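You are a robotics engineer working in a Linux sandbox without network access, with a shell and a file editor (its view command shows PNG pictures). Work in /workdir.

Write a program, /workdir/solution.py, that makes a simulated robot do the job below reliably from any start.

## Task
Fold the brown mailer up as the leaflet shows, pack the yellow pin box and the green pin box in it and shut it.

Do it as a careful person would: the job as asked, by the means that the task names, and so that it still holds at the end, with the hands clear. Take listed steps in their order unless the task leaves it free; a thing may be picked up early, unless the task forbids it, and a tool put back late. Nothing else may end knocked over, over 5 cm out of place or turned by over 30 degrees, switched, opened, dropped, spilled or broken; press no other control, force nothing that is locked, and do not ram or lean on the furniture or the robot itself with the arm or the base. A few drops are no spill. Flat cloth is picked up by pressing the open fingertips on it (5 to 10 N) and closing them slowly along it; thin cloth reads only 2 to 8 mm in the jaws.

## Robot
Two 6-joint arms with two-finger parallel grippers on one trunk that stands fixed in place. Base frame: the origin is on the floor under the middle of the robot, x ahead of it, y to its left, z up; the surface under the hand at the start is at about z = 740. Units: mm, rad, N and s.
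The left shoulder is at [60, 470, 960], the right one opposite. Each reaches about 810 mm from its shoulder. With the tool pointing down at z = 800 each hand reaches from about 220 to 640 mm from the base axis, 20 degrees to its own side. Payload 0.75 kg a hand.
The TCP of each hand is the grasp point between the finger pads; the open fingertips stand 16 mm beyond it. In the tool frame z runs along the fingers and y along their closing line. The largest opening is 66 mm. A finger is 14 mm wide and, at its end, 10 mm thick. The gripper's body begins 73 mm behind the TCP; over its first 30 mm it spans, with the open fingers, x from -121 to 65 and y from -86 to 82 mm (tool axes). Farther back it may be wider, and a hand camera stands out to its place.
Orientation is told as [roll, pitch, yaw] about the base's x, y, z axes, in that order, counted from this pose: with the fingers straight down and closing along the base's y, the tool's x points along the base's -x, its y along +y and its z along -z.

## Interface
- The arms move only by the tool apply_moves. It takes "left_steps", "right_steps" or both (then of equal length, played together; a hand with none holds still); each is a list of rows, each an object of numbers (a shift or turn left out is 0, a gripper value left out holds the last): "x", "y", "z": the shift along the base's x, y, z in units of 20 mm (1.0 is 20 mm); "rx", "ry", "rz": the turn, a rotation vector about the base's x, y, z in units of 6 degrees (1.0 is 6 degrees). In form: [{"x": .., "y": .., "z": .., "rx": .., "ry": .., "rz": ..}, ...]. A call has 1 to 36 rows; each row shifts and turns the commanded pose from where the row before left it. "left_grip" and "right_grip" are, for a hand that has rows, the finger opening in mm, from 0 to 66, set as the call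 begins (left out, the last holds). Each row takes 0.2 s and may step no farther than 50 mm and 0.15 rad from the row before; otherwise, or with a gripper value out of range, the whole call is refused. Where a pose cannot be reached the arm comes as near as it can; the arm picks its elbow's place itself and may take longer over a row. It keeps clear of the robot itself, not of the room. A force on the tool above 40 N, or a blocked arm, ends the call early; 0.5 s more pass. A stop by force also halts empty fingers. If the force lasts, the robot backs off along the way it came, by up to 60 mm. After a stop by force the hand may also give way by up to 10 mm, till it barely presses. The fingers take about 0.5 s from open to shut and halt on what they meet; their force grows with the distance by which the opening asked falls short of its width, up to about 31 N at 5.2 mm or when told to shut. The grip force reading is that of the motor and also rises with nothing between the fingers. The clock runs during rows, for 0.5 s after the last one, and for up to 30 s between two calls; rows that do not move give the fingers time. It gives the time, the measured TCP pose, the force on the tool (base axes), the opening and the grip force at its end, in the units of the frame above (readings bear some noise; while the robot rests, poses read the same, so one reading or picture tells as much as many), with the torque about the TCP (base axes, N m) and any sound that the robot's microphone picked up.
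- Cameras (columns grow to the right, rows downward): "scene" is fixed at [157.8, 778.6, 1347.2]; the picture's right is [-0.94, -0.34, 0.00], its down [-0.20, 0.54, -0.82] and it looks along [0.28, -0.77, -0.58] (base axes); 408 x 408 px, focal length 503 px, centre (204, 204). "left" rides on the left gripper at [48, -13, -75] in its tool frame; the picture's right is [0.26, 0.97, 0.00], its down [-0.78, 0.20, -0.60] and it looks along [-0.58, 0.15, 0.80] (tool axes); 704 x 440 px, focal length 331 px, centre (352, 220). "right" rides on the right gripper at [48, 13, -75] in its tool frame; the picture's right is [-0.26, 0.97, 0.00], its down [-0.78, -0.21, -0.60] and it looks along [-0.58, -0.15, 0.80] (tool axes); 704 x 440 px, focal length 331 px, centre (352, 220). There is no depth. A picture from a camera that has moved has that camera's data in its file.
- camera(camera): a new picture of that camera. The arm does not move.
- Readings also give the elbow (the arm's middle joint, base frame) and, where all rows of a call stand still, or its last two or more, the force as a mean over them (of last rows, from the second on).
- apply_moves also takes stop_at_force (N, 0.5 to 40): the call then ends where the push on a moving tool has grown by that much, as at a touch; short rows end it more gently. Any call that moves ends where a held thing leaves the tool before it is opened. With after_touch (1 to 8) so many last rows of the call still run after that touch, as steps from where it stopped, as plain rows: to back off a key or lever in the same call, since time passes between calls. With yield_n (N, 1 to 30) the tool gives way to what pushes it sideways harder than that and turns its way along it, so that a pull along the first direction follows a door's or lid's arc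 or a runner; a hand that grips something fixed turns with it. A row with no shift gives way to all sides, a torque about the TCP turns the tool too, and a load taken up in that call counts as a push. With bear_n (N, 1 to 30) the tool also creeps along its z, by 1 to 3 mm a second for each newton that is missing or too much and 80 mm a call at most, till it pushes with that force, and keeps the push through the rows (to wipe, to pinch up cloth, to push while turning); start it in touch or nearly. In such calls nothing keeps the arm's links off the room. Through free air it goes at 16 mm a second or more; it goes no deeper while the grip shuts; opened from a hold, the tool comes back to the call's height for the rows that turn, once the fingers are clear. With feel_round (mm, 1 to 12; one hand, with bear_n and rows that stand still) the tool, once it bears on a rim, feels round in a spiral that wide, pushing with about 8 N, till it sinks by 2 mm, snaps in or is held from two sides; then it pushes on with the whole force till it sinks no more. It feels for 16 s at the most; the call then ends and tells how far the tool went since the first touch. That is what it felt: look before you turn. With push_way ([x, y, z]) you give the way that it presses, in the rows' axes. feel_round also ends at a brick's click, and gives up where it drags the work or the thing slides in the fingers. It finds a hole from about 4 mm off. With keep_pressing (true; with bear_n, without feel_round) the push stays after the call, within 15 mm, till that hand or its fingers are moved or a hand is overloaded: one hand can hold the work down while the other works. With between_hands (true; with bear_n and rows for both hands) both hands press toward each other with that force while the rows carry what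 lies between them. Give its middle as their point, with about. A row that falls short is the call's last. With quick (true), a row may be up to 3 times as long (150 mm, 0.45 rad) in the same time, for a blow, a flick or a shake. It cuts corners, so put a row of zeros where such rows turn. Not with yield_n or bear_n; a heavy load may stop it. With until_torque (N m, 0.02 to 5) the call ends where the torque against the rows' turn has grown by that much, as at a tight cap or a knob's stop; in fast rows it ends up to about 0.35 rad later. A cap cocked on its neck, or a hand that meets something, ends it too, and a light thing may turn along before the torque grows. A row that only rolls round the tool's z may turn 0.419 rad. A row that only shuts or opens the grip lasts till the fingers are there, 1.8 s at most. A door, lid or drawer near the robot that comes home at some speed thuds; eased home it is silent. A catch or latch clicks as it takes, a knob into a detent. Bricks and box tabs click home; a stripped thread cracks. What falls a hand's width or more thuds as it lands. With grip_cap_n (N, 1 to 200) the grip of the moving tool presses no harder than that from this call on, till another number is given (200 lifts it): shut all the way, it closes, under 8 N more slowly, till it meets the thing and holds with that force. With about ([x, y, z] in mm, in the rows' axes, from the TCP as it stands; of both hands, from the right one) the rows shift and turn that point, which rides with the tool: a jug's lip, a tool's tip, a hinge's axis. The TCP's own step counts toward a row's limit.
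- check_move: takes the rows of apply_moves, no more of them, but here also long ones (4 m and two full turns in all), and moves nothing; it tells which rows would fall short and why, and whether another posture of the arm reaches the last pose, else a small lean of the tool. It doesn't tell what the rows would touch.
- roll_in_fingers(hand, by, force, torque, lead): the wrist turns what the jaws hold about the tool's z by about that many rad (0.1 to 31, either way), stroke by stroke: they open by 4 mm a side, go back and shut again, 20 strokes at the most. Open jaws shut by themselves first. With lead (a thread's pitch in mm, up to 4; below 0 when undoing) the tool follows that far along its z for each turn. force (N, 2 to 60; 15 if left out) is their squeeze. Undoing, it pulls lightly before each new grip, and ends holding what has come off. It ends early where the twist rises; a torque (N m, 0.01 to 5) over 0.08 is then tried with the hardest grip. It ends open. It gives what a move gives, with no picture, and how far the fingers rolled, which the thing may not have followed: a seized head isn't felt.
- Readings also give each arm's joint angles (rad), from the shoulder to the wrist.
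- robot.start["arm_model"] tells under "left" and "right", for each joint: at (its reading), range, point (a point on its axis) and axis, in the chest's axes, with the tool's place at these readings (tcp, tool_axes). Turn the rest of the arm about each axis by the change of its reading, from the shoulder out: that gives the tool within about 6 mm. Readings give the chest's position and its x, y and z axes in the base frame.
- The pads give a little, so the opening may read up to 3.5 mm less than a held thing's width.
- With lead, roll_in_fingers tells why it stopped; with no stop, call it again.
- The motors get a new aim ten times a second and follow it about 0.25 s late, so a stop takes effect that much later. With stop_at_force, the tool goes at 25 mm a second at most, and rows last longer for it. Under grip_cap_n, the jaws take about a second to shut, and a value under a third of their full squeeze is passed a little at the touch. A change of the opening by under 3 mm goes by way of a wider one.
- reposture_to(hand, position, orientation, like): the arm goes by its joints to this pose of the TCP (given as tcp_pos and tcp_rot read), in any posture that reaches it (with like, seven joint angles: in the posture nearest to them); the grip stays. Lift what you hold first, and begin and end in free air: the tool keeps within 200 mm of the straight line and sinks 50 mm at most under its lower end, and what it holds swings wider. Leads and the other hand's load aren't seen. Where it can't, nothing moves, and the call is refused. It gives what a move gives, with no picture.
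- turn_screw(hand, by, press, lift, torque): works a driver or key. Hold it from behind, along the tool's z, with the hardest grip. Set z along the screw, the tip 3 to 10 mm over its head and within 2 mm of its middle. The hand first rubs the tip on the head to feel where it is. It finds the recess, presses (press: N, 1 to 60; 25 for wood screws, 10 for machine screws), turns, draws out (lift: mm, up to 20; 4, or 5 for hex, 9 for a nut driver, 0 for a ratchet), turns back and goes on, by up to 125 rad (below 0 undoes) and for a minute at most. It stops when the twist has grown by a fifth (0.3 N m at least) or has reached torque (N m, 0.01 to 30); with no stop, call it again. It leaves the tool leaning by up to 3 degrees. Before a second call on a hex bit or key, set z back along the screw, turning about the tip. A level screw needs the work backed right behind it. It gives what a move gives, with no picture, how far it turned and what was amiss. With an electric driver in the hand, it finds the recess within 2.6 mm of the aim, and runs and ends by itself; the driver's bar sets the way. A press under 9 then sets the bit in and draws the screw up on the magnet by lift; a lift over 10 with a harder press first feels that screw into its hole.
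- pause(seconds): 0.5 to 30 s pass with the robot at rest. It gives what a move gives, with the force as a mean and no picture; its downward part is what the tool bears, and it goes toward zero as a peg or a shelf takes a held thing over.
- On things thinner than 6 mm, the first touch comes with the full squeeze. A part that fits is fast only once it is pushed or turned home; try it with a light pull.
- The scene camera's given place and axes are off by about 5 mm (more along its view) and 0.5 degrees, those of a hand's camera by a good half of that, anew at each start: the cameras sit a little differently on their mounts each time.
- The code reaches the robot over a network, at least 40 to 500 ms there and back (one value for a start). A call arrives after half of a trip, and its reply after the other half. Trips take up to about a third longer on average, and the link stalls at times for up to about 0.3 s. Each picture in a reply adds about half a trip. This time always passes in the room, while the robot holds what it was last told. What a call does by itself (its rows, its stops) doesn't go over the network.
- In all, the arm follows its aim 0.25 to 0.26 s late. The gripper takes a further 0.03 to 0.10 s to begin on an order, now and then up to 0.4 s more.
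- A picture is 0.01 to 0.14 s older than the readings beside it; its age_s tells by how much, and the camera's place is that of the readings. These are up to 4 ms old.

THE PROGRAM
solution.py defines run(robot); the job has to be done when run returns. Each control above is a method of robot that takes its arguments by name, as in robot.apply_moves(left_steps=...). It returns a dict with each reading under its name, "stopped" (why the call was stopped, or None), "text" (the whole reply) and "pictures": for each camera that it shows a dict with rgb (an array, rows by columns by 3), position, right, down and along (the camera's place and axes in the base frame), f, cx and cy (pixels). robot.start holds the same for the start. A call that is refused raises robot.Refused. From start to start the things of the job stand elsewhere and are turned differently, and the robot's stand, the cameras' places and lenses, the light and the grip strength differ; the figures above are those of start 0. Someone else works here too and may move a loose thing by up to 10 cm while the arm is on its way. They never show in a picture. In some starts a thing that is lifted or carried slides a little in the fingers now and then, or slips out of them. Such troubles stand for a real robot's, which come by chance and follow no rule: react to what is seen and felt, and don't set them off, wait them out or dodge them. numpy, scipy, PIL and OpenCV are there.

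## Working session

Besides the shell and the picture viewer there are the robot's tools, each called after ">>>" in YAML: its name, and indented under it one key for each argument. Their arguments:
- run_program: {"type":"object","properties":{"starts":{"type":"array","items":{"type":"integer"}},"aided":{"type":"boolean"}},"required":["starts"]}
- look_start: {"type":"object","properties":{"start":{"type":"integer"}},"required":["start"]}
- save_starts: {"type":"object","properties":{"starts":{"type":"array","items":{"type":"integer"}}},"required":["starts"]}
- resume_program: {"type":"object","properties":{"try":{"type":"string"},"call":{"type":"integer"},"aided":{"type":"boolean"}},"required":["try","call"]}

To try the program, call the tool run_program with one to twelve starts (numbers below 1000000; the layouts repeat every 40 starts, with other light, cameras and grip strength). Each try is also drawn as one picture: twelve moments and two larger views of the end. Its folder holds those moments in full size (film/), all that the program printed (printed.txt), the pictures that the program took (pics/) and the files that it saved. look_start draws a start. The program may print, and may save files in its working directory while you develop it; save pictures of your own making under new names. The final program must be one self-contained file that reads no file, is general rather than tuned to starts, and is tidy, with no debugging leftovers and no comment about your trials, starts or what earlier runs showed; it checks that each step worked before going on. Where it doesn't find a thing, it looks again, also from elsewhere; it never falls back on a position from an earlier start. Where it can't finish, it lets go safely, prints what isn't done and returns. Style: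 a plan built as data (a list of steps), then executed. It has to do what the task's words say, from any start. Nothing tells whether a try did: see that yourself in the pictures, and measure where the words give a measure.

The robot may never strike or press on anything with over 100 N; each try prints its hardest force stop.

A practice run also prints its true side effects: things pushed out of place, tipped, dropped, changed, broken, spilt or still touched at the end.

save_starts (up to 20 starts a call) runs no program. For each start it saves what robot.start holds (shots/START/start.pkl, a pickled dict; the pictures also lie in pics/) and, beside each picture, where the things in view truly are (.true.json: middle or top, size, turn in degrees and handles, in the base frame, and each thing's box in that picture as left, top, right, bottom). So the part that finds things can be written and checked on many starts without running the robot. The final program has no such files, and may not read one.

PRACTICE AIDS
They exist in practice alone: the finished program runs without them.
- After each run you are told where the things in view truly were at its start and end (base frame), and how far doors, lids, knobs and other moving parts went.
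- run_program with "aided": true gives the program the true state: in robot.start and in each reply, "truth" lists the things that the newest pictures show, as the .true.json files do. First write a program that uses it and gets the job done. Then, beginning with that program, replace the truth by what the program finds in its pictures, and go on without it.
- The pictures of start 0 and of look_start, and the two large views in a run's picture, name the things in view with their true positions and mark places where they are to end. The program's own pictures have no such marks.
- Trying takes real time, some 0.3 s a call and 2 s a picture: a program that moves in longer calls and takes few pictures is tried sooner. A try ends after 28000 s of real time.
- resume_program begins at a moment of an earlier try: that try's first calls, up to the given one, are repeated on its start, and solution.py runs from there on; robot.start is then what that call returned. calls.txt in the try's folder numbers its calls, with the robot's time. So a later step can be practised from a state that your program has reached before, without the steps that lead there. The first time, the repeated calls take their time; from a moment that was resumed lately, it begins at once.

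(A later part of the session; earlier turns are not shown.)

```bash
cd /workdir && cat src/g_job.py
```

```text
# ------------------------------------------------------------------ poses of the fingertips

PAD = np.array([[x, y, 0] for x in (-7, 7) for y in (-9.5, 9.5)])      # corners of the shut fingers' end


def tool(pos, lean=0, toward=0, spin=0):
    """Fingers spun about the vertical and then leant over, so that they point down and to the heading toward."""
    return frame(turn(np.radians(lean) * vec(sind(toward), -cosd(toward), 0)) @ rot_z(spin) @ DOWN, pos)


def from_side(hand, x, y, z, lean, spin=-90):
    """A pose that points inward, given for the left hand and mirrored for the right."""
    side = SIDE[hand]
    return tool((x, side * y, z), lean, -90 * side, spin * side)


def against(name, angles, spot, like, off=0):
    """Shut fingers, turned as in the pose like, whose foremost corner touches a spot on a panel's outside."""
    panel = panel_pose(name, angles)
    corners = PAD @ like[:3, :3].T
    return frame(like[:3, :3], apply(panel, (*spot, -off)) - corners[(corners @ panel[:3, 2]).argmax()])


def shifted(pose, x=0, y=0, z=0):
    return frame(pos=(x, y, z)) @ pose


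# ------------------------------------------------------------------ the state of the job

class Job:
    """What is known of the mailer and the pin boxes, and moves given in the mailer's frame."""

    def __init__(self, robot):
        self.hands = Hands(robot)
        self.arms = self.hands.arms
        self.box = None                                 # the mailer's frame
        self.angles = dict.fromkeys(CREASES, 0.0)       # degrees by which each crease is folded
        self.unsure = {}                                # creases to be measured anew, with their possible range
        self.pins = {}                                  # poses of the pin boxes
        self.attempt = 0

    def where(self, hand):
        return inverse(self.box) @ self.arms[hand].pose

    def move(self, ways, push=None, **options):
        ways = {hand: [self.box @ pose for pose in (way if isinstance(way, list) else [way])]
                for hand, way in ways.items()}
        push = {hand: self.box[:3, :3] @ force for hand, force in (push or {}).items()}
        self.hands.move(ways, push=push, **options)

    def pinch(self, hand, least, most, what):
        """Shut the fingers and check by their opening that they hold what they should."""
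        self.hands.grip({hand: 0})
        if not least <= self.arms[hand].opening <= most:
            raise Trouble("the %s hand has missed the %s" % (hand, what))

    def expect(self, name, likely, least, most):
        self.angles[name] = likely
        self.unsure[name] = (least, most)

    def lookout(self, hand):
        """From where this hand sees the mailer, in the base frame."""
        middle = np.clip(self.box[:3, 3], (310, -80, 0), (420, 40, 1000))
        return shifted(from_side(hand, 70 if self.angles["back wall"] < 30 else -20, 215, 140, 38), *middle)

    def observe(self, hands=HANDS):
        """Look at the mailer from the side with these hands, and update its pose and its creases."""
        away = [hand for hand in hands if self.arms[hand].opening < 60
                or np.linalg.norm(gap(self.arms[hand].pose, self.lookout(hand))[:3]) > 15]
        if away:
            self.hands.move({hand: self.lookout(hand) for hand in away}, step=45, grips=dict.fromkeys(away, 66))
        self.measure([self.hands.look(hand) for hand in hands])

    def measure(self, views):
        self.box, self.angles = fit_mailer(views, self.box, self.angles, self.unsure)
        self.unsure = {}

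    def check_hold(self, holder):
        """Measure the mailer with the free hand, and make sure that the holder has it where it should."""
        before = self.box
        self.observe([OTHER[holder]])
        if np.linalg.norm(gap(before, self.box)[:2]) > 12:
            raise Trouble("the mailer has moved")


# ------------------------------------------------------------------ moving and holding the mailer

WORK_LINE = -20
NEAR, FAR, MIDDLE = 320, 408, 357      # how far ahead the mailer lies for the back wall, the other walls, the lid


def work_spot(job, x):
    return frame(pos=(x, WORK_LINE, job.box[2, 3]))


def slide_spots(job, hand):
    """Where this hand may press to slide the mailer, best first: x, y, z and the fingers' lean and spin."""
    if job.angles[hand + " outer wall"] > 70:
        return [(0, 88.5, 57, 48, -90)]
    if job.angles[hand + " outer wall"] > 10:
        return [(-10, 30, CARD, 15, -90)]
    spots = [(-15, 145), (-15, 185), (35, 185)]
    if job.angles["back wall"] < 10:
        spots += [(35, 145), (78, 112), (-78, 112), (165, 100)]
    return [(*spot, CARD, 36, -90) for spot in spots] + [(10, 190, CARD, 4, -175)]


def slide_track(job, hand, way):
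    """This hand's poses for a slide: over its spot, just over it, and on it all along. None if it has no spot."""
    for x, y, z, lean, spin in slide_spots(job, hand):
        on = [shifted(from_side(hand, 0, -7 * cosd(lean), 7 * sind(lean), lean, spin),
                      *apply(moved(job.box, way * share), (x, SIDE[hand] * y, z)))
              for share in np.linspace(0, 1, int(abs(way[5]) / 0.15) + 2)]
        track = [shifted(on[0], z=60), shifted(on[0], z=8), *on]
        if job.hands.reaches(hand, track, 0.04):
            return track
    return None


def slide(job, target):
    """Press on both sides of the mailer and slide it to the target, or as far toward it as the hands can follow."""
    for share in (1, 0.6, 0.3):
        way = gap(job.box, target) * share
        tracks = {hand: slide_track(job, hand, way) for hand in HANDS}
        if all(tracks.values()):
            break
    else:
        raise Trouble("the mailer lies out of reach")
    job.hands.move({hand: poses[:2] for hand, poses in tracks.items()}, step=35, grips=dict.fromkeys(HANDS, 0))
    job.hands.move({hand: poses[2] for hand, poses in tracks.items()}, step=3, push=dict.fromkeys(HANDS, -12 * UP))
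    job.hands.move({hand: poses[3:] for hand, poses in tracks.items()}, step=12,
                   push={hand: 6 * unit((poses[-1] - poses[2])[:3, 3] + 1e-3) - 12 * UP for hand, poses in tracks.items()})
    job.box = moved(job.box, way)
    job.hands.move({hand: [shifted(poses[-1], z=z) for z in (15, 50)] for hand, poses in tracks.items()}, step=20)


def bring(job, x):
    """See to it that the mailer lies squarely at this work spot."""
    for _ in range(6):
        target = work_spot(job, x)
        off = gap(job.box, target)
        if abs(off[0]) < 13 and abs(off[1]) < 16 and abs(off[5]) < np.radians(5):
            return
        slide(job, target)
        job.observe()
    raise Trouble("the mailer does not slide into place")


def press_down(job, hand, x, y, opening, lean, force):
    """Hold the flat card down with the fingertips."""
    def pose(out, above):
        return from_side(hand, x, y + out, CARD + 7 * sind(lean) + above, lean)

    job.move({hand: [pose(70, 40), pose(0, 7)]}, step=35, grips={hand: opening})
    job.move({hand: pose(0, -1)}, step=3)
    job.move({hand: pose(0, 0)}, step=3, push={hand: -force * UP})
    job.check_hold(hand)


def lift_off(job, hand):
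    """Take a hand that presses on the card up and away to its side."""
    now = job.where(hand)
    job.move({hand: [shifted(now, z=8), shifted(now, y=SIDE[hand] * 175 - now[1, 3], z=55)]}, step=20)


def wall_offset(angle, height):
    """How far a wall that is folded by this angle stands outside its crease at a height."""
    return height * cosd(angle) / sind(angle)


def hold_front(job, hand, force):
    """Pinch the front wall from above, set it upright and press the mailer on the table with it."""
    def pose(x, z):
        return from_side(hand, x, 48 + 0.4 * (z - 38), z, 35)

    x = -51.5 - wall_offset(job.angles["front wall"], 50)
    job.move({hand: [from_side(hand, x, 130, 115, 35), pose(x, 85), pose(x, 62)]}, step=30, grips={hand: 34})
    job.move({hand: pose(-51.5, 38)}, step=8, settle=1.5)
    job.pinch(hand, 1, 6, "front wall")
    if force:
        job.move({hand: pose(-51.5, 38)}, push={hand: -force * UP}, touching=[hand])
    job.angles["front wall"] = 90
    job.check_hold(hand)


def let_front_go(job, hand):
    job.hands.grip({hand: 24})
    job.move({hand: [from_side(hand, -51.5, 70, 90, 35), from_side(hand, -45, 140, 120, 35)]})


def hold_back(job, hand):
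    """Pinch the foot of the lid from the side, and with it set the back wall upright."""
    def pose(x, y):
        return from_side(hand, 52 + x, y, 70 + 0.3 * (y - 72), 64)

    x = wall_offset(job.angles["back wall"], 95)
    job.move({hand: [pose(x - 30, 190), pose(x, 165)]}, step=35, grips={hand: 48})
    job.move({hand: [pose(x, 125), pose(0.8 * x, 95), pose(0, 72)]}, step=12, settle=1.5)
    job.pinch(hand, 1, 6, "lid")
    job.move({hand: pose(0, 72)}, push={hand: -4 * UP}, touching=[hand])
    job.angles["back wall"] = 90
    job.check_hold(hand)


def let_back_go(job, hand):
    job.hands.grip({hand: 40})
    job.move({hand: from_side(hand, 52, 175, 105, 64)}, step=20)


# ------------------------------------------------------------------ the front and the back wall

def pry(job, hand, edge, inward, length, spin, force, top):
    """Lift the edge of a flat panel by pushing against it with the side of the shut fingers while they rise."""
    edge, inward = vec(*edge, 0), vec(*inward, 0)
    toward = np.degrees(np.arctan2(-inward[1], -inward[0]))

    def pose(depth, z):
        return tool(edge + inward * (depth - 9.5) + z * UP, 2, toward, spin)

    def reached():
        point = job.where(hand)[:3, 3]
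        return (point - edge) @ inward + 9.5, point[2]

    job.move({hand: pose(-9, 40)}, step=35, grips={hand: 0})
    job.move({hand: pose(-7, 4)}, step=12)
    job.move({hand: pose(-6, -1.5)}, step=2, push={hand: -3 * UP})
    job.move({hand: pose(1, reached()[1] - 0.5)}, step=2, push={hand: 0.8 * force * inward - 4 * UP})
    depth, floor = reached()
    arc = [pose(depth + length * (1 - cosd(a)) + min(a, 6) / 6, floor + length * sind(a))
           for a in (2, 4, 7, 11, 16, *np.linspace(22, top, 5))]
    job.move({hand: arc[:5]}, step=6, push={hand: force * inward})
    job.move({hand: arc[5:]}, step=6, push={hand: force * inward}, touching=[hand])
    depth, z = reached()
    job.move({hand: [pose(depth - 14, z), pose(depth - 16, z + 25)]}, step=10)


def insist(job, hand, pose, push, most, rounds):
    """Push harder toward a pose until the hand gets there or the force is used up. Returns that force."""
    arm = job.arms[hand]
    for _ in range(rounds):
        error = (job.box @ pose - arm.pose)[:3, 3]
        if np.linalg.norm(error) < 2.5:
            break
        jac = arm.forward(arm.q)[1][:3]
        push = push + 0.8 * np.linalg.solve(jac @ (jac / arm.STIFFNESS).T, error) @ job.box[:3, :3]
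        push *= min(1, most / np.linalg.norm(push))
        job.move({hand: pose}, step=3, push={hand: push})
    return push


def crease_force(angle, inward):
    """The force that a wall's crease takes at this angle; inward is the way that the wall folds along x."""
    return 0.058 * angle * vec(inward * sind(angle), 0, cosd(angle))


def lift_wing(job):
    """Bend the lid's right wing up, to have something to take the lid by."""
    press_down(job, "left", 160, 50, 40, 40, 18)
    for k in range(4):
        job.expect("right lid wing", 22, -2, 50)
        pry(job, "right", (166, -128), (0, 1), 46, 0, 11 + k, 48)
        job.observe(["right"])
        if job.angles["right lid wing"] > 14:
            break
    lift_off(job, "left")
    job.observe()
    if job.angles["right lid wing"] < 12:
        raise Trouble("the lid's wing does not come up")


def raise_lid(job):
    """Take the lid by its wing and swing it up about the back wall's crease."""
    def low(y, z, lean=40):
        return tool((168, y, z), lean, 90) @ frame(pos=(0, 22, 0))

    def wing(wall, bend, out=30):
        """The wrist stops turning a little before the wing does."""
        at, turned = (panel_pose("right lid wing", {"back wall": angle, "right lid wing": bend})
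                      @ tool((168, -82 - out, 1.5), 90, 90) for angle in (wall, min(wall, 106)))
        return frame(turned[:3, :3], at[:3, 3])

    job.move({"right": [low(-165, 70), low(-150, 35), low(-140, 10)]}, step=30, grips={"right": 44})
    job.move({"right": low(-138, 5)}, step=3, push={"right": -2 * UP})
    job.expect("right lid wing", 0, -30, 50)
    job.move({"right": [low(-124, 5.5), low(-118, 15, 44), low(-104, 20, 46)]}, step=4, touching=HANDS)
    job.move({"right": wing(0, 44, 28)}, step=8, grips={"right": 0}, touching=HANDS)
    job.pinch("right", 1, 6, "lid's wing")
    job.expect("back wall", 60, 0, 85)
    swing = ((10, 40), (25, 32), (45, 20), (70, 0), (90, -15), (106, -22), (124, -22))
    job.move({"right": [wing(*at) for at in swing]}, step=10, touching=HANDS)
    job.hands.wait(6)
    job.move({"right": [wing(106, -22), wing(90, -15), wing(72, -5)]}, step=12, touching=HANDS)
    job.hands.grip({"right": 36})
    job.move({"right": wing(70, -5, 85)})


def crease_back(job):
    """Push the back wall over as far as it goes, so that it springs back no farther than upright."""
    def behind(angle, off=0, y=-76):
        lean, toward = np.interp(angle, (64, 110, 155), (61, 58, 50)), np.interp(angle, (110, 155), (121, 112))
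        spot = (51.5 + np.interp(angle, (50, 110, 168), (50, 48, 52)), y)
        return against("back wall", {"back wall": angle}, spot, tool((0, 0, 0), lean, toward, toward), off)

    start = job.angles["back wall"]
    job.move({"right": [shifted(behind(start, 14, -185), z=25), behind(start, 14, -160)]}, step=35,
             grips={"right": 0})
    job.move({"right": behind(start, 8)}, step=12)
    job.expect("back wall", 88, 40, 110)
    for ear in ("left back ear", "right back ear"):
        job.expect(ear, -12, -45, 5)
    for part in ((start, 90), (105, 120), (132, 144), (156, 168)):
        push = crease_force(part[-1], -1) + 0.03 * part[-1] * vec(-cosd(part[-1]), 0, -sind(part[-1]))
        job.move({"right": [behind(a) for a in part]}, step=6, push={"right": push})
    for force in (16, 22):
        job.move({"right": behind(168)}, step=3, push={"right": force * vec(-0.25, 0, -0.97)})
    job.hands.wait(20)
    job.move({"right": [behind(130), behind(110), behind(96), behind(84, 10), behind(84, 22, -165)]}, step=10,
             touching=HANDS)
    lift_off(job, "left")


def fold_back_wall(job):
    if job.angles["back wall"] < 35 and job.angles["right lid wing"] < 14:
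        lift_wing(job)
    press_down(job, "left", -40, 84, 50, 52, 24)
    if job.angles["back wall"] < 35:
        raise_lid(job)
        job.observe(["right"])
        if job.angles["back wall"] < 35:
            raise Trouble("the lid has slipped away")
    crease_back(job)


def crease_front(job):
    """Push the lifted front wall over as far as it goes, with the side of the shut fingers."""
    def before(angle, off=0):
        lean = np.interp(angle, (25, 70, 145), (4, 14, 26))
        along, normal = vec(-cosd(angle), 0, sind(angle)), vec(sind(angle), 0, cosd(angle))
        edge = vec(-51.5, 24, 1.5) + 54.8 * along - 1.5 * normal
        corner = edge + 11 * (vec(sind(lean), 0, -cosd(lean)) if angle + lean < 90 else -along)
        return tool(corner - (9.5 + off) * vec(cosd(lean), 0, sind(lean)), lean, 0,
                    np.interp(angle, (60, 130), (-88, -66)))

    def force(angle):
        return crease_force(angle, 1) + 3.5 * vec(cosd(angle), 0, -sind(angle))

    start = job.angles["front wall"]
    job.move({"right": [FRONT_WAY, shifted(before(start, 10), z=35)]}, step=35, grips={"right": 0})
    job.move({"right": before(start, 7)}, step=10)
    job.expect("front wall", 90, 0, 110)
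    for ear in ("left front ear", "right front ear"):
        job.expect(ear, -22, -50, 5)
    job.move({"right": before(start)}, step=6, push={"right": force(start)})
    for part in ((30, 50, 65), (80, 95), (110, 124), (135, 148)):
        angles = [a for a in part if a > start + 5]
        if angles:
            job.move({"right": [before(a) for a in angles]}, step=6, push={"right": force(part[-1])})
    insist(job, "right", before(152), force(148), 24, 3)
    job.hands.wait(25)
    job.move({"right": [before(130), before(110), before(90), before(80, 6), shifted(before(80, 6), z=35)]}, step=10,
             touching=HANDS)
    job.move({"right": FRONT_WAY}, step=35)


FRONT_WAY = tool((-105, -150, 100), 0, 0, -10)      # the right hand passes here on its way round the front wall


def fold_front_wall(job):
    press_down(job, "left", 17, 86, 4, 52, 24)
    for k in range(5):
        if job.angles["front wall"] > 9:
            break
        job.expect("front wall", 15, -2, 40)
        job.move({"right": FRONT_WAY}, step=45, grips={"right": 0})
        pry(job, "right", (-106.3, 52), (1, 0), 54.8, -90, 9 + k, 46)
        job.move({"right": FRONT_WAY}, step=45)
        job.observe(["right"])
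    if job.angles["front wall"] <= 9:
        raise Trouble("the front wall does not come up")
    crease_front(job)
    lift_off(job, "left")


# ------------------------------------------------------------------ the ears and the side walls

def fold_ear(job, hand, end):
    """Sweep an ear inward with one finger and pinch it flat on its wall, from where it springs back square."""
    name, holder, out = "%s %s ear" % (hand, end), OTHER[hand], 1 if end == "back" else -1
    lean, height = (64, 30) if end == "back" else (30, 28)

    def pose(x, y, above=0):
        """The inner finger's face is at x outside the wall."""
        return from_side(hand, out * (52.5 + x + 22), y, height + above, lean)

    if end == "back":
        hold_back(job, holder)
    else:
        hold_front(job, holder, 8)
    job.move({hand: [pose(0, 200, 60), pose(38, 175, 25)]}, step=35, grips={hand: 44})
    job.move({hand: pose(38, 118)}, step=15)
    job.expect(name, 30, -45, 75)
    job.move({hand: [pose(0, 116), pose(-18, 108), pose(-25, 92), pose(-22, 73)]}, step=8)
    job.pinch(hand, 3.3, 9, name)
    job.hands.grip({hand: 44})
    job.move({hand: [pose(-22, 100, 5), pose(-22, 175, 40)]}, step=18)
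    job.expect(name, 89, 88, 90)
    (let_back_go if end == "back" else let_front_go)(job, holder)


def nudge_back_wall(job, hand):
    """Push the lid a little forward, so that the back wall stands upright."""
    def pose(x, y):
        return from_side(hand, x, y, 113, 55)

    job.move({hand: [pose(40, 190), pose(105, 160), pose(100, 108)]}, step=35, grips={hand: 0})
    job.move({hand: [pose(70, 108), pose(50, 106)]}, step=10)
    job.move({hand: [pose(62, 108), pose(75, 112)]}, step=4)
    job.move({hand: [pose(78, 165), pose(20, 195)]}, step=35)
    job.angles["back wall"] = 88


def fold_side_wall(job, hand):
    """Scoop a side flap up, roll it over the ears, squeeze it and press it down until its tab clicks home."""
    holder, side = OTHER[hand], SIDE[hand]
    creases = [hand + " " + part for part in ("outer wall", "wall top", "inner wall")]

    def pose(y, z, lean, spin=-180):
        return from_side(hand, -22, y, z, lean, spin)

    hold_front(job, holder, 0)
    if job.angles["back wall"] < 87:
        nudge_back_wall(job, hand)
    held = inverse(job.box) @ job.arms[holder].goal_pose
    tilted = frame(pos=(0, -side * 93, 0)) @ frame(rot_x(side * 7)) @ frame(pos=(0, side * 93, 2)) @ held
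    job.move({hand: pose(240, 50, 45, -90)}, step=35, grips={hand: 0})
    for crease in creases:
        job.expect(crease, 45, 0, 105)
    job.move({holder: tilted, hand: pose(230, 12, 45, -90)}, step=8)
    job.move({hand: [pose(200, 13, 45, -90), pose(198, 26, 45, -90), pose(183, 46, 45, -90)]}, step=8)
    job.move({holder: held}, step=4)
    job.move({hand: [pose(155, 70, 25, -125), pose(122, 85, 12, -170)]}, step=10)
    job.move({hand: [pose(122, 85, 12), pose(100, 78, 12)]}, step=8, grips={hand: 56})
    job.move({hand: [pose(91, 58, 12), pose(88, 42, 5)]}, step=6)
    job.move({hand: [pose(83, 28, 0), pose(82, 14, -6)]}, step=5, grips={hand: 36})
    clicks = job.hands.clicks
    job.move({hand: pose(88, 16, -3)}, grips={hand: 0}, touching=[hand])
    job.pinch(hand, 5, 16, "side wall")
    job.move({hand: pose(89.7, 16, 0)}, step=3, touching=[hand])
    job.hands.grip({hand: 0}, grip_cap_n=5)
    height = job.where(hand)[2, 3]
    for k in range(6):
        if job.hands.clicks == clicks:
            job.move({hand: pose(89.7, height - 1.5 * k, 0)}, step=1, push={hand: -(8 + 2 * k) * UP})
    job.hands.grip({hand: 26}, grip_cap_n=200)
    job.move({hand: [pose(88, 72, 0), pose(150, 110, 15, -140)]}, step=20)
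    if job.hands.clicks > clicks:
        for crease, angle in zip(creases, (90, 80, 99)):
            job.expect(crease, angle, angle - 1, angle + 1)
    let_front_go(job, holder)


# ------------------------------------------------------------------ the lid

def bend_tuck(job):
    """Take the tuck flap from the side and roll it well forward."""
    def pose(angle, y=58, out=28):
        bent = panel_pose("tuck flap", {"back wall": job.angles["back wall"], "tuck flap": angle})
        upright = panel_pose("tuck flap", {"back wall": 90})
        return bent @ inverse(upright) @ from_side("right", 51.5, y, 156.1 + out, 86, 90)

    hold_front(job, "left", 13)
    start = job.angles["tuck flap"]
    way = [from_side("right", 10, 210, 170, 40, 0), pose(start, 150)]
    job.move({"right": way}, step=35, grips={"right": 40})
    job.move({"right": pose(start)}, step=15, settle=1.5)
    job.pinch("right", 1, 6, "tuck flap")
    job.expect("tuck flap", 60, 0, 90)
    roll = [pose(a) for a in (*np.linspace(start, 122, 7)[1:], 105, 85, 65)]
    job.move({"right": roll}, step=10, touching=HANDS)
    job.hands.grip({"right": 30})
    job.move({"right": [pose(65, 150), *way[:1]]}, step=25)
    let_front_go(job, "left")


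def bend_wing(job, hand):
    """Sweep a wing inward with one finger and pinch it on the lid."""
    name = hand + " lid wing"

    def pose(x, y, above=0):
        """The inner finger's face is at x behind the lid."""
        return from_side(hand, 53 + x + 22, y, 96 + above, 55)

    hold_front(job, OTHER[hand], 13)
    job.move({hand: [pose(-22, 180, 40), pose(25, 160, 15)]}, step=35, grips={hand: 44})
    job.move({hand: pose(25, 110)}, step=15)
    job.expect(name, 30, -30, 80)
    job.move({hand: [pose(-3, 108), pose(-20, 100), pose(-27, 85, 6), pose(-22, 62, 12)]}, step=8)
    job.pinch(hand, 3.3, 9, name)
    job.hands.wait(3)
    job.hands.grip({hand: 44})
    job.move({hand: [pose(-22, 95, 25), pose(-22, 175, 50)]}, step=18)
    job.expect(name, 102, 100, 104)
    let_front_go(job, OTHER[hand])


def shut_lid(job):
    """Draw the lid down by its tuck flap, guide the flap in behind the front wall and press the lid home."""
    def on_tuck(lid, tuck, off=0):
        like = tool((0, 0, 0), np.interp(lid + tuck, (70, 185), (3, 17)), 0, 90)
        return against("tuck flap", {"back wall": 90, "lid": lid, "tuck flap": tuck}, (235, 7), like, off)

    def backstop(off, y=15):
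        return against("back wall", {"back wall": 90}, (95.5, y), tool((0, 0, 0), 60, -108, -108), off)

    def on_lid(lid, off=0):
        return against("lid", {"back wall": 88, "lid": lid}, (188, 0), tool((0, 0, 0), 0, 0, 90), off)

    def follow_backstop():
        job.box = job.box @ frame(pos=((job.where("left") - backstop(0))[0, 3], 0, 0))

    lid, tuck = job.angles["lid"], job.angles["tuck flap"]
    job.move({"right": [tool((-20, -150, 200), 15, 45, 90), on_tuck(lid, tuck - 2, 18)]}, step=35, grips={"right": 0})
    job.expect("lid", 90, -10, 95)
    job.expect("tuck flap", 89, 30, 110)
    job.move({"right": [on_tuck(np.interp(s, (0, 1), (lid, 38)), np.interp(s, (0, 1), (tuck, 80)))
                        for s in (0, 0.33, 0.67, 1)]}, step=8)
    job.move({"left": [shifted(backstop(20, 170), z=30), backstop(12)]}, step=30, grips={"left": 0})
    job.move({"left": backstop(-3)}, step=3)
    follow_backstop()
    for lid, tuck in ((42, 100), (45, 120), (45, 120), (52, 120), (60, 120), (69, 114)):
        push = vec(-cosd(lid + tuck), 0, -sind(lid + tuck)) * (tuck - 55) / 14
        job.move({"right": on_tuck(lid, tuck), "left": backstop(0)}, step=4,
                 push={"right": push, "left": vec(-push[0], 0, 0)})
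        follow_backstop()
    job.move({"right": [on_tuck(69, 110, 15), shifted(on_tuck(69, 110, 15), z=50)],
              "left": [backstop(6), backstop(25, 170)]}, step=12)
    job.move({"right": on_lid(66, 15)})
    job.move({"right": [on_lid(68), on_lid(80)]}, step=5)
    job.move({"right": on_lid(92)}, step=4, push={"right": -5 * UP})
    job.move({"right": on_lid(90, 50)}, step=15)
```

```bash
cd /workdir && cat src/c_vision.py src/d_mailer.py src/e_sight.py
```

```text
# ------------------------------------------------------------------ pictures

class View:
    """One picture, with what is needed to project into it."""

    def __init__(self, picture, arms, name):
        self.rgb = np.asarray(picture["rgb"])
        self.focal = picture["f"]
        self.centre = vec(picture["cx"] - 0.5, picture["cy"] - 0.5)
        axes = np.stack([picture["right"], picture["down"], picture["along"]], 1)
        self.given = frame(orthonormal(axes), picture["position"])
        self.arm = arm = arms.get(name)
        self.grippers = [(other, other.q.copy(), other.opening) for other in arms.values()]
        if arm:
            self.q, self.opening = arm.q.copy(), arm.opening
            self.on_tool = inverse(arm.read_pose) @ self.given
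        smooth = cv2.GaussianBlur(self.rgb.astype(np.float32), (0, 0), 0.7)
        self.light = smooth.mean(2)
        self.warm = smooth[..., 0] - smooth[..., 2]

    @property
    def pose(self):
        """The camera's pose by the calibration as it stands."""
        if not self.arm:
            return self.given
        return self.arm.forward(self.q + self.arm.offset)[0] @ self.on_tool @ self.arm.mount

    def project(self, points):
        """Pixels of points given in the camera's frame."""
        return points[..., :2] / np.maximum(points[..., 2:], 1.0) * self.focal + self.centre

    def sample(self, image, pixels, outside=np.nan, order=1):
        return ndimage.map_coordinates(image, [pixels[..., 1], pixels[..., 0]], order=order, cval=outside)

    def own_fingers(self):
        """Mask of the pixels that the camera's own hand may cover."""
        mask = np.zeros(self.light.shape, np.uint8)
        to_camera = inverse(self.on_tool @ self.arm.mount)
        for side in (1, -1):
            pixels = self.project(apply(to_camera, finger_corners(side, self.opening, 58)))
            cv2.fillConvexPoly(mask, cv2.convexHull(np.clip(pixels, -5000, 5000).astype(np.int32)), 1)
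        return cv2.dilate(mask, np.ones((21, 21), np.uint8)).astype(np.float32)


def finger_corners(side, opening, length):
    """Corners of a finger's last stretch, a tapering wedge, in the fingertip frame."""
    return np.array([[x, side * (opening / 2 + y), 1 - s] for s in (0, length)
                     for x in (-2 - 0.42 * s, 8 + 0.18 * s) for y in (0.138 * s, 1.7 + 0.5 * s)])


def find_edges(view, image, points, along, outward, reach, blocked=None, least=1.5):
    """Look for a fall of the image's value across model edges, given in the camera's frame.

    Returns which samples found one, the pixels found and the edges' normals in the picture.
    """
    pixels = view.project(points)
    tangent = view.project(points + 0.1 * along) - pixels
    normal = np.c_[-tangent[:, 1], tangent[:, 0]] / (np.linalg.norm(tangent, axis=1)[:, None] + 1e-9)
    normal *= np.sign(((view.project(points + 0.1 * outward) - pixels) * normal).sum(1))[:, None]
    span = np.arange(-reach - 2, reach + 2.01, 0.5)
    line = pixels[:, None] + normal[:, None] * span[None, :, None]
    fall = -ndimage.gaussian_filter1d(view.sample(image, line), 2, axis=1, order=1, mode="nearest", truncate=2.5)
    if blocked is not None:
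        fall[view.sample(blocked, line, 1, 0) > 0] = np.nan
    rows, middle = np.arange(len(points)), len(span) // 2
    best = np.nan_to_num(fall[:, 3:-3], nan=-1e9).argmax(1) + 3
    before, peak, after = fall[rows, best - 1], fall[rows, best], fall[rows, best + 1]
    seen = np.isfinite(fall[:, middle]) & (points[:, 2] > 15)
    found = seen & (peak > least) & (peak >= before) & (peak >= after)
    shift = span[best] + np.nan_to_num(0.25 * (before - after) / np.minimum(before - 2 * peak + after, -1e-6))
    return seen, found, pixels + normal * shift[:, None], normal


def edge_terms(view, points, targets, normal):
    """Pixel errors of edge points, and how they change with a small move of the camera in its own frame."""
    error = ((targets - view.project(points)) * normal).sum(1)
    depth = np.maximum(points[:, 2:], 1.0)
    pull = view.focal / depth * np.c_[normal, -(normal * points[:, :2]).sum(1, keepdims=True) / depth]
    return error, np.c_[-pull, np.cross(pull, points)]


def nudged(pose, step):
    return pose @ frame(turn(step[3:]), step[:3])


# ------------------------------------------------------------------ the flat blank

CARD = 3.0
# Left half of the blank's outline. The mailer's frame lies on the table under the middle of the base,
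# with x toward the lid and y to the left.
HALF_OUTLINE = np.array([
    (-106.3, 10), (-106.3, 89.8), (-104.3, 89.8), (-103, 112), (-88.3, 137.2), (-56, 137.2), (-53, 134), (-53, 93),
    (-51.5, 93), (-51.5, 148.2), (-48.9, 148.2), (-45.8, 208.1), (-8, 208.1), (-8, 210.5), (8, 210.5), (8, 208.1),
    (45.8, 208.1), (48.9, 148.2), (51.5, 148.2), (51.5, 93), (53, 93), (53, 134), (56, 137.2), (88.3, 137.2),
    (103, 112), (104.3, 89.8), (106.6, 89.8), (106.6, 82.7), (110, 82.7), (111.5, 89), (116.8, 100.7), (129, 112.9),
    (141.5, 122.1), (151.7, 128.1), (184.2, 128.1), (200.1, 82.8), (206, 82.8), (206, 77.5), (236, 77.6),
    (244.8, 75), (251.6, 69), (255.8, 60.4), (255.8, 0)])
OUTLINE = np.vstack([HALF_OUTLINE, (HALF_OUTLINE * [1, -1])[-2::-1]])


def outline_samples():
    """Points on the blank's free edges, with their outward normals."""
    points, normals = [], []
    for a, b in zip(OUTLINE, OUTLINE[1:]):
        length = np.linalg.norm(b - a)
        slit = 50 < abs(a[0]) < 54 and a[0] == b[0]
        if length > 6 and not slit:
            for s in np.arange(2, length - 1.9, 3):
                points.append(a + (b - a) * s / length)
                normals.append([(a[1] - b[1]) / length, (b[0] - a[0]) / length])
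    return np.array(points), np.array(normals)


def fit_blank(view, camera, reaches):
    """Refine the camera's pose in the mailer's frame on the flat blank's outline.

    Returns the pose, its information matrix, and how many of the edge samples in view agree with it.
    """
    flat, normals = outline_samples()
    zero = np.zeros(len(flat))
    blocked = view.own_fingers()
    for reach in reaches:
        facing = ((camera[:2, 3] - flat) * normals).sum(1) > 0
        model = np.c_[flat, np.where(facing, 0, CARD)]
        rot = camera[:3, :3]
        seen, found, targets, normal = find_edges(
            view, view.warm, apply(inverse(camera), model), np.c_[normals[:, 1], -normals[:, 0], zero] @ rot,
            np.c_[normals, zero] @ rot, reach, blocked)
        if found.sum() < 30:
            return camera, np.zeros((6, 6)), 0, seen.sum()
        scale = max(reach / 6, 0.5)
        damping = np.diag([1e-2] * 3 + [1e3] * 3) * (4 * scale ** 2 if reach > 8 else 0.01)
        for _ in range(4):
            error, jac = edge_terms(view, apply(inverse(camera), model[found]), targets[found], normal[found])
            weight = 1 / (1 + (error / scale) ** 2)
            info = jac.T @ (jac * weight[:, None])
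            camera = nudged(camera, np.linalg.solve(info + damping, jac.T @ (weight * error)))
    return camera, info / 9, int((abs(error) < 1.2).sum()), seen.sum()


def fit_fingers(views):
    """Where the hand camera is in the fingertip frame, from the fingers' outline: pose and information matrix."""
    view = views[0]
    light = np.minimum(np.max([v.light for v in views], 0), 110)
    points, along, outward = [], [], []
    for side in (1, -1):
        y = side * view.opening / 2
        for first, way, spots, out in (
                ((-2, y, 1), (1, 0, 0), np.arange(2, 8.1, 0.5), (0, 0, 1)),
                ((-2, y, 1), (-0.42, side * 0.138, -1), np.arange(2, 15), (-1, 0, 0)),
                ((8, y + side * 1.7, 1), (0.176, side * 0.54, -1), np.arange(2, 15), (1, 0, 0))):
            points += [np.add(first, np.multiply(way, s)) for s in spots]
            along += [way] * len(spots)
            outward += [out] * len(spots)
    points, along, outward = np.array(points), np.array(along, float), np.array(outward, float)
    camera = view.on_tool
    for reach in (22, 14, 8, 4, 3):
        rot = camera[:3, :3]
        _, found, targets, normal = find_edges(view, -light, apply(inverse(camera), points), along @ rot,
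                                               outward @ rot, reach)
        for _ in range(4):
            error, jac = edge_terms(view, apply(inverse(camera), points[found]), targets[found], normal[found])
            weight = 1 / (1 + (error / max(reach / 4, 0.7)) ** 2)
            info = jac.T @ (jac * weight[:, None])
            step = np.linalg.solve(info[:3, :3] + 0.01 * np.eye(3), (jac.T @ (weight * error))[:3])
            camera = nudged(camera, np.r_[step, 0, 0, 0])
    good = (abs(error) < 1.5).sum() > 0.7 * len(points)
    return camera, info / 30 * good


def calibrate(arms, blank, sightings, fingers):
    """Solve for both arms' joint offsets and camera mounts and the blank's pose; returns that pose.

    sightings: (view, camera pose in the mailer's frame, information); fingers: per hand, fit_fingers' result.
    """
    spread = np.r_[np.tile(np.r_[0.04, 0.004, 0.004, 0.07, 0.05, 0.07, 2.5, 2.5, 2.5, 0.006, 0.006, 0.006], 2),
                   100, 100, 3, 1]
    x = np.r_[np.zeros(24), 0, 0, 0, 0]
    for k, hand in enumerate(HANDS):
        x[12 * k:12 * k + 12] = np.r_[arms[hand].offset, gap(np.eye(4), arms[hand].mount)]
    floor = np.diag([0.4] * 3 + [0.0015] * 3) ** 2
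    for round_ in range(7):
        lhs, rhs = np.diag(spread ** -2), -x / spread ** 2
        place = moved(blank, np.r_[x[24:27], 0, 0, x[27]])
        for k, hand in enumerate(HANDS):
            arms[hand].offset = x[12 * k:12 * k + 6].copy()
            arms[hand].mount = nudged(np.eye(4), x[12 * k + 6:12 * k + 12])
        for view, camera, info in sightings:
            k = 12 * HANDS.index(view.arm.hand)
            pose, (tip, arm_jac, _) = view.pose, view.arm.forward(view.q + view.arm.offset)
            to_camera = np.kron(np.eye(2), pose[:3, :3].T)
            lever = np.eye(6)
            lever[:3, 3:] = -skew(pose[:3, 3] - tip[:3, 3])
            jac = np.zeros((6, 28))
            jac[:, k:k + 6], jac[:, k + 6:k + 12] = to_camera @ lever @ arm_jac, np.eye(6)
            jac[:, 24:] = -to_camera @ np.c_[np.eye(6)[:, :3], np.r_[np.cross(UP, pose[:3, 3] - place[:3, 3]), UP]]
            error = to_camera @ gap(pose, place @ camera)
            weight = np.linalg.inv(np.linalg.inv(info) + floor)
            if round_ > 2:
                weight /= 1 + error @ weight @ error / 30
            lhs, rhs = lhs + jac.T @ weight @ jac, rhs + jac.T @ weight @ error
        for hand, (view, camera, info) in fingers.items():
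            part = slice(12 * HANDS.index(hand) + 6, 12 * HANDS.index(hand) + 12)
            lhs[part, part] += info
            rhs[part] += info @ gap(np.eye(4), inverse(view.on_tool @ arms[hand].mount) @ camera)
        x += np.linalg.solve(lhs, rhs)
    return place


# ------------------------------------------------------------------ the mailer as a jointed model

def crease_table():
    """Each panel's parent, and a point on its crease and the crease's direction in the flat blank."""
    table = {"front wall": ("base", (-51.5, 0), (0, 1)), "back wall": ("base", (51.5, 0), (0, -1)),
             "lid": ("back wall", (106.3, 0), (0, -1)), "tuck flap": ("lid", (206.1, 0), (0, -1))}
    for hand, side in SIDE.items():
        for name, parent, y in (("front ear", "front wall", 89.8), ("back ear", "back wall", 89.8),
                                ("lid wing", "lid", 82.0), ("outer wall", "base", 93.2),
                                ("wall top", hand + " outer wall", 148.2), ("inner wall", hand + " wall top", 155.2)):
            table[hand + " " + name] = (parent, (0, side * y), (side, 0))
    return table


CREASES = crease_table()


def panel_pose(name, angles):
    """Takes points of the flat blank to where this panel has them, in the mailer's frame."""
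    if name == "base":
        return np.eye(4)
    parent, point, axis = CREASES[name]
    rot = turn(np.radians(angles.get(name, 0.0)) * vec(*axis, 0))
    point = vec(*point, CARD / 2)
    return panel_pose(parent, angles) @ frame(rot, point - rot @ point)


def panel_table():
    """Each panel's corners in the flat blank."""
    def mirrored(half):
        return half + [(x, -y) for x, y in half[::-1]]

    table = {"base": mirrored([(-51.5, 93.2), (51.5, 93.2)]),
             "front wall": mirrored([(-106.3, 89.8), (-51.5, 89.8)]),
             "back wall": mirrored([(51.5, 89.8), (106.3, 89.8)]),
             "lid": mirrored([(106.3, 82), (206.1, 82)]),
             "tuck flap": mirrored([(206.1, 77.5), (236, 77.5), (244.8, 75), (251.6, 69), (255.8, 60.4)])}
    ear = [(53, 89.8), (53, 134), (56, 137.2), (88.3, 137.2), (103, 112), (104.3, 89.8)]
    sided = {"back ear": ear, "front ear": [(-x, y) for x, y in ear[::-1]],
             "lid wing": [(110, 82), (116.8, 100.7), (129, 112.9), (151.7, 128.1), (184.2, 128.1), (200.1, 82)],
             "outer wall": [(-51.5, 93.2), (-51.5, 148.2), (51.5, 148.2), (51.5, 93.2)],
             "wall top": [(-48.9, 148.2), (-48.6, 155.2), (48.6, 155.2), (48.9, 148.2)],
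             "inner wall": [(-48.6, 155.2), (-45.8, 208.1), (45.8, 208.1), (48.6, 155.2)]}
    for name, corners in sided.items():
        table["left " + name] = corners
        table["right " + name] = [(x, -y) for x, y in corners[::-1]]
    return {name: np.array(corners, float) for name, corners in table.items()}


PANELS = panel_table()


PIN_COLOURS = {"yellow": 0, "green": 1}
PIN_CORNERS = np.array([(x, y, z) for z in (0, 16) for x, y in ((-37.5, -24), (37.5, -24), (37.5, 24), (-37.5, 24))])
```

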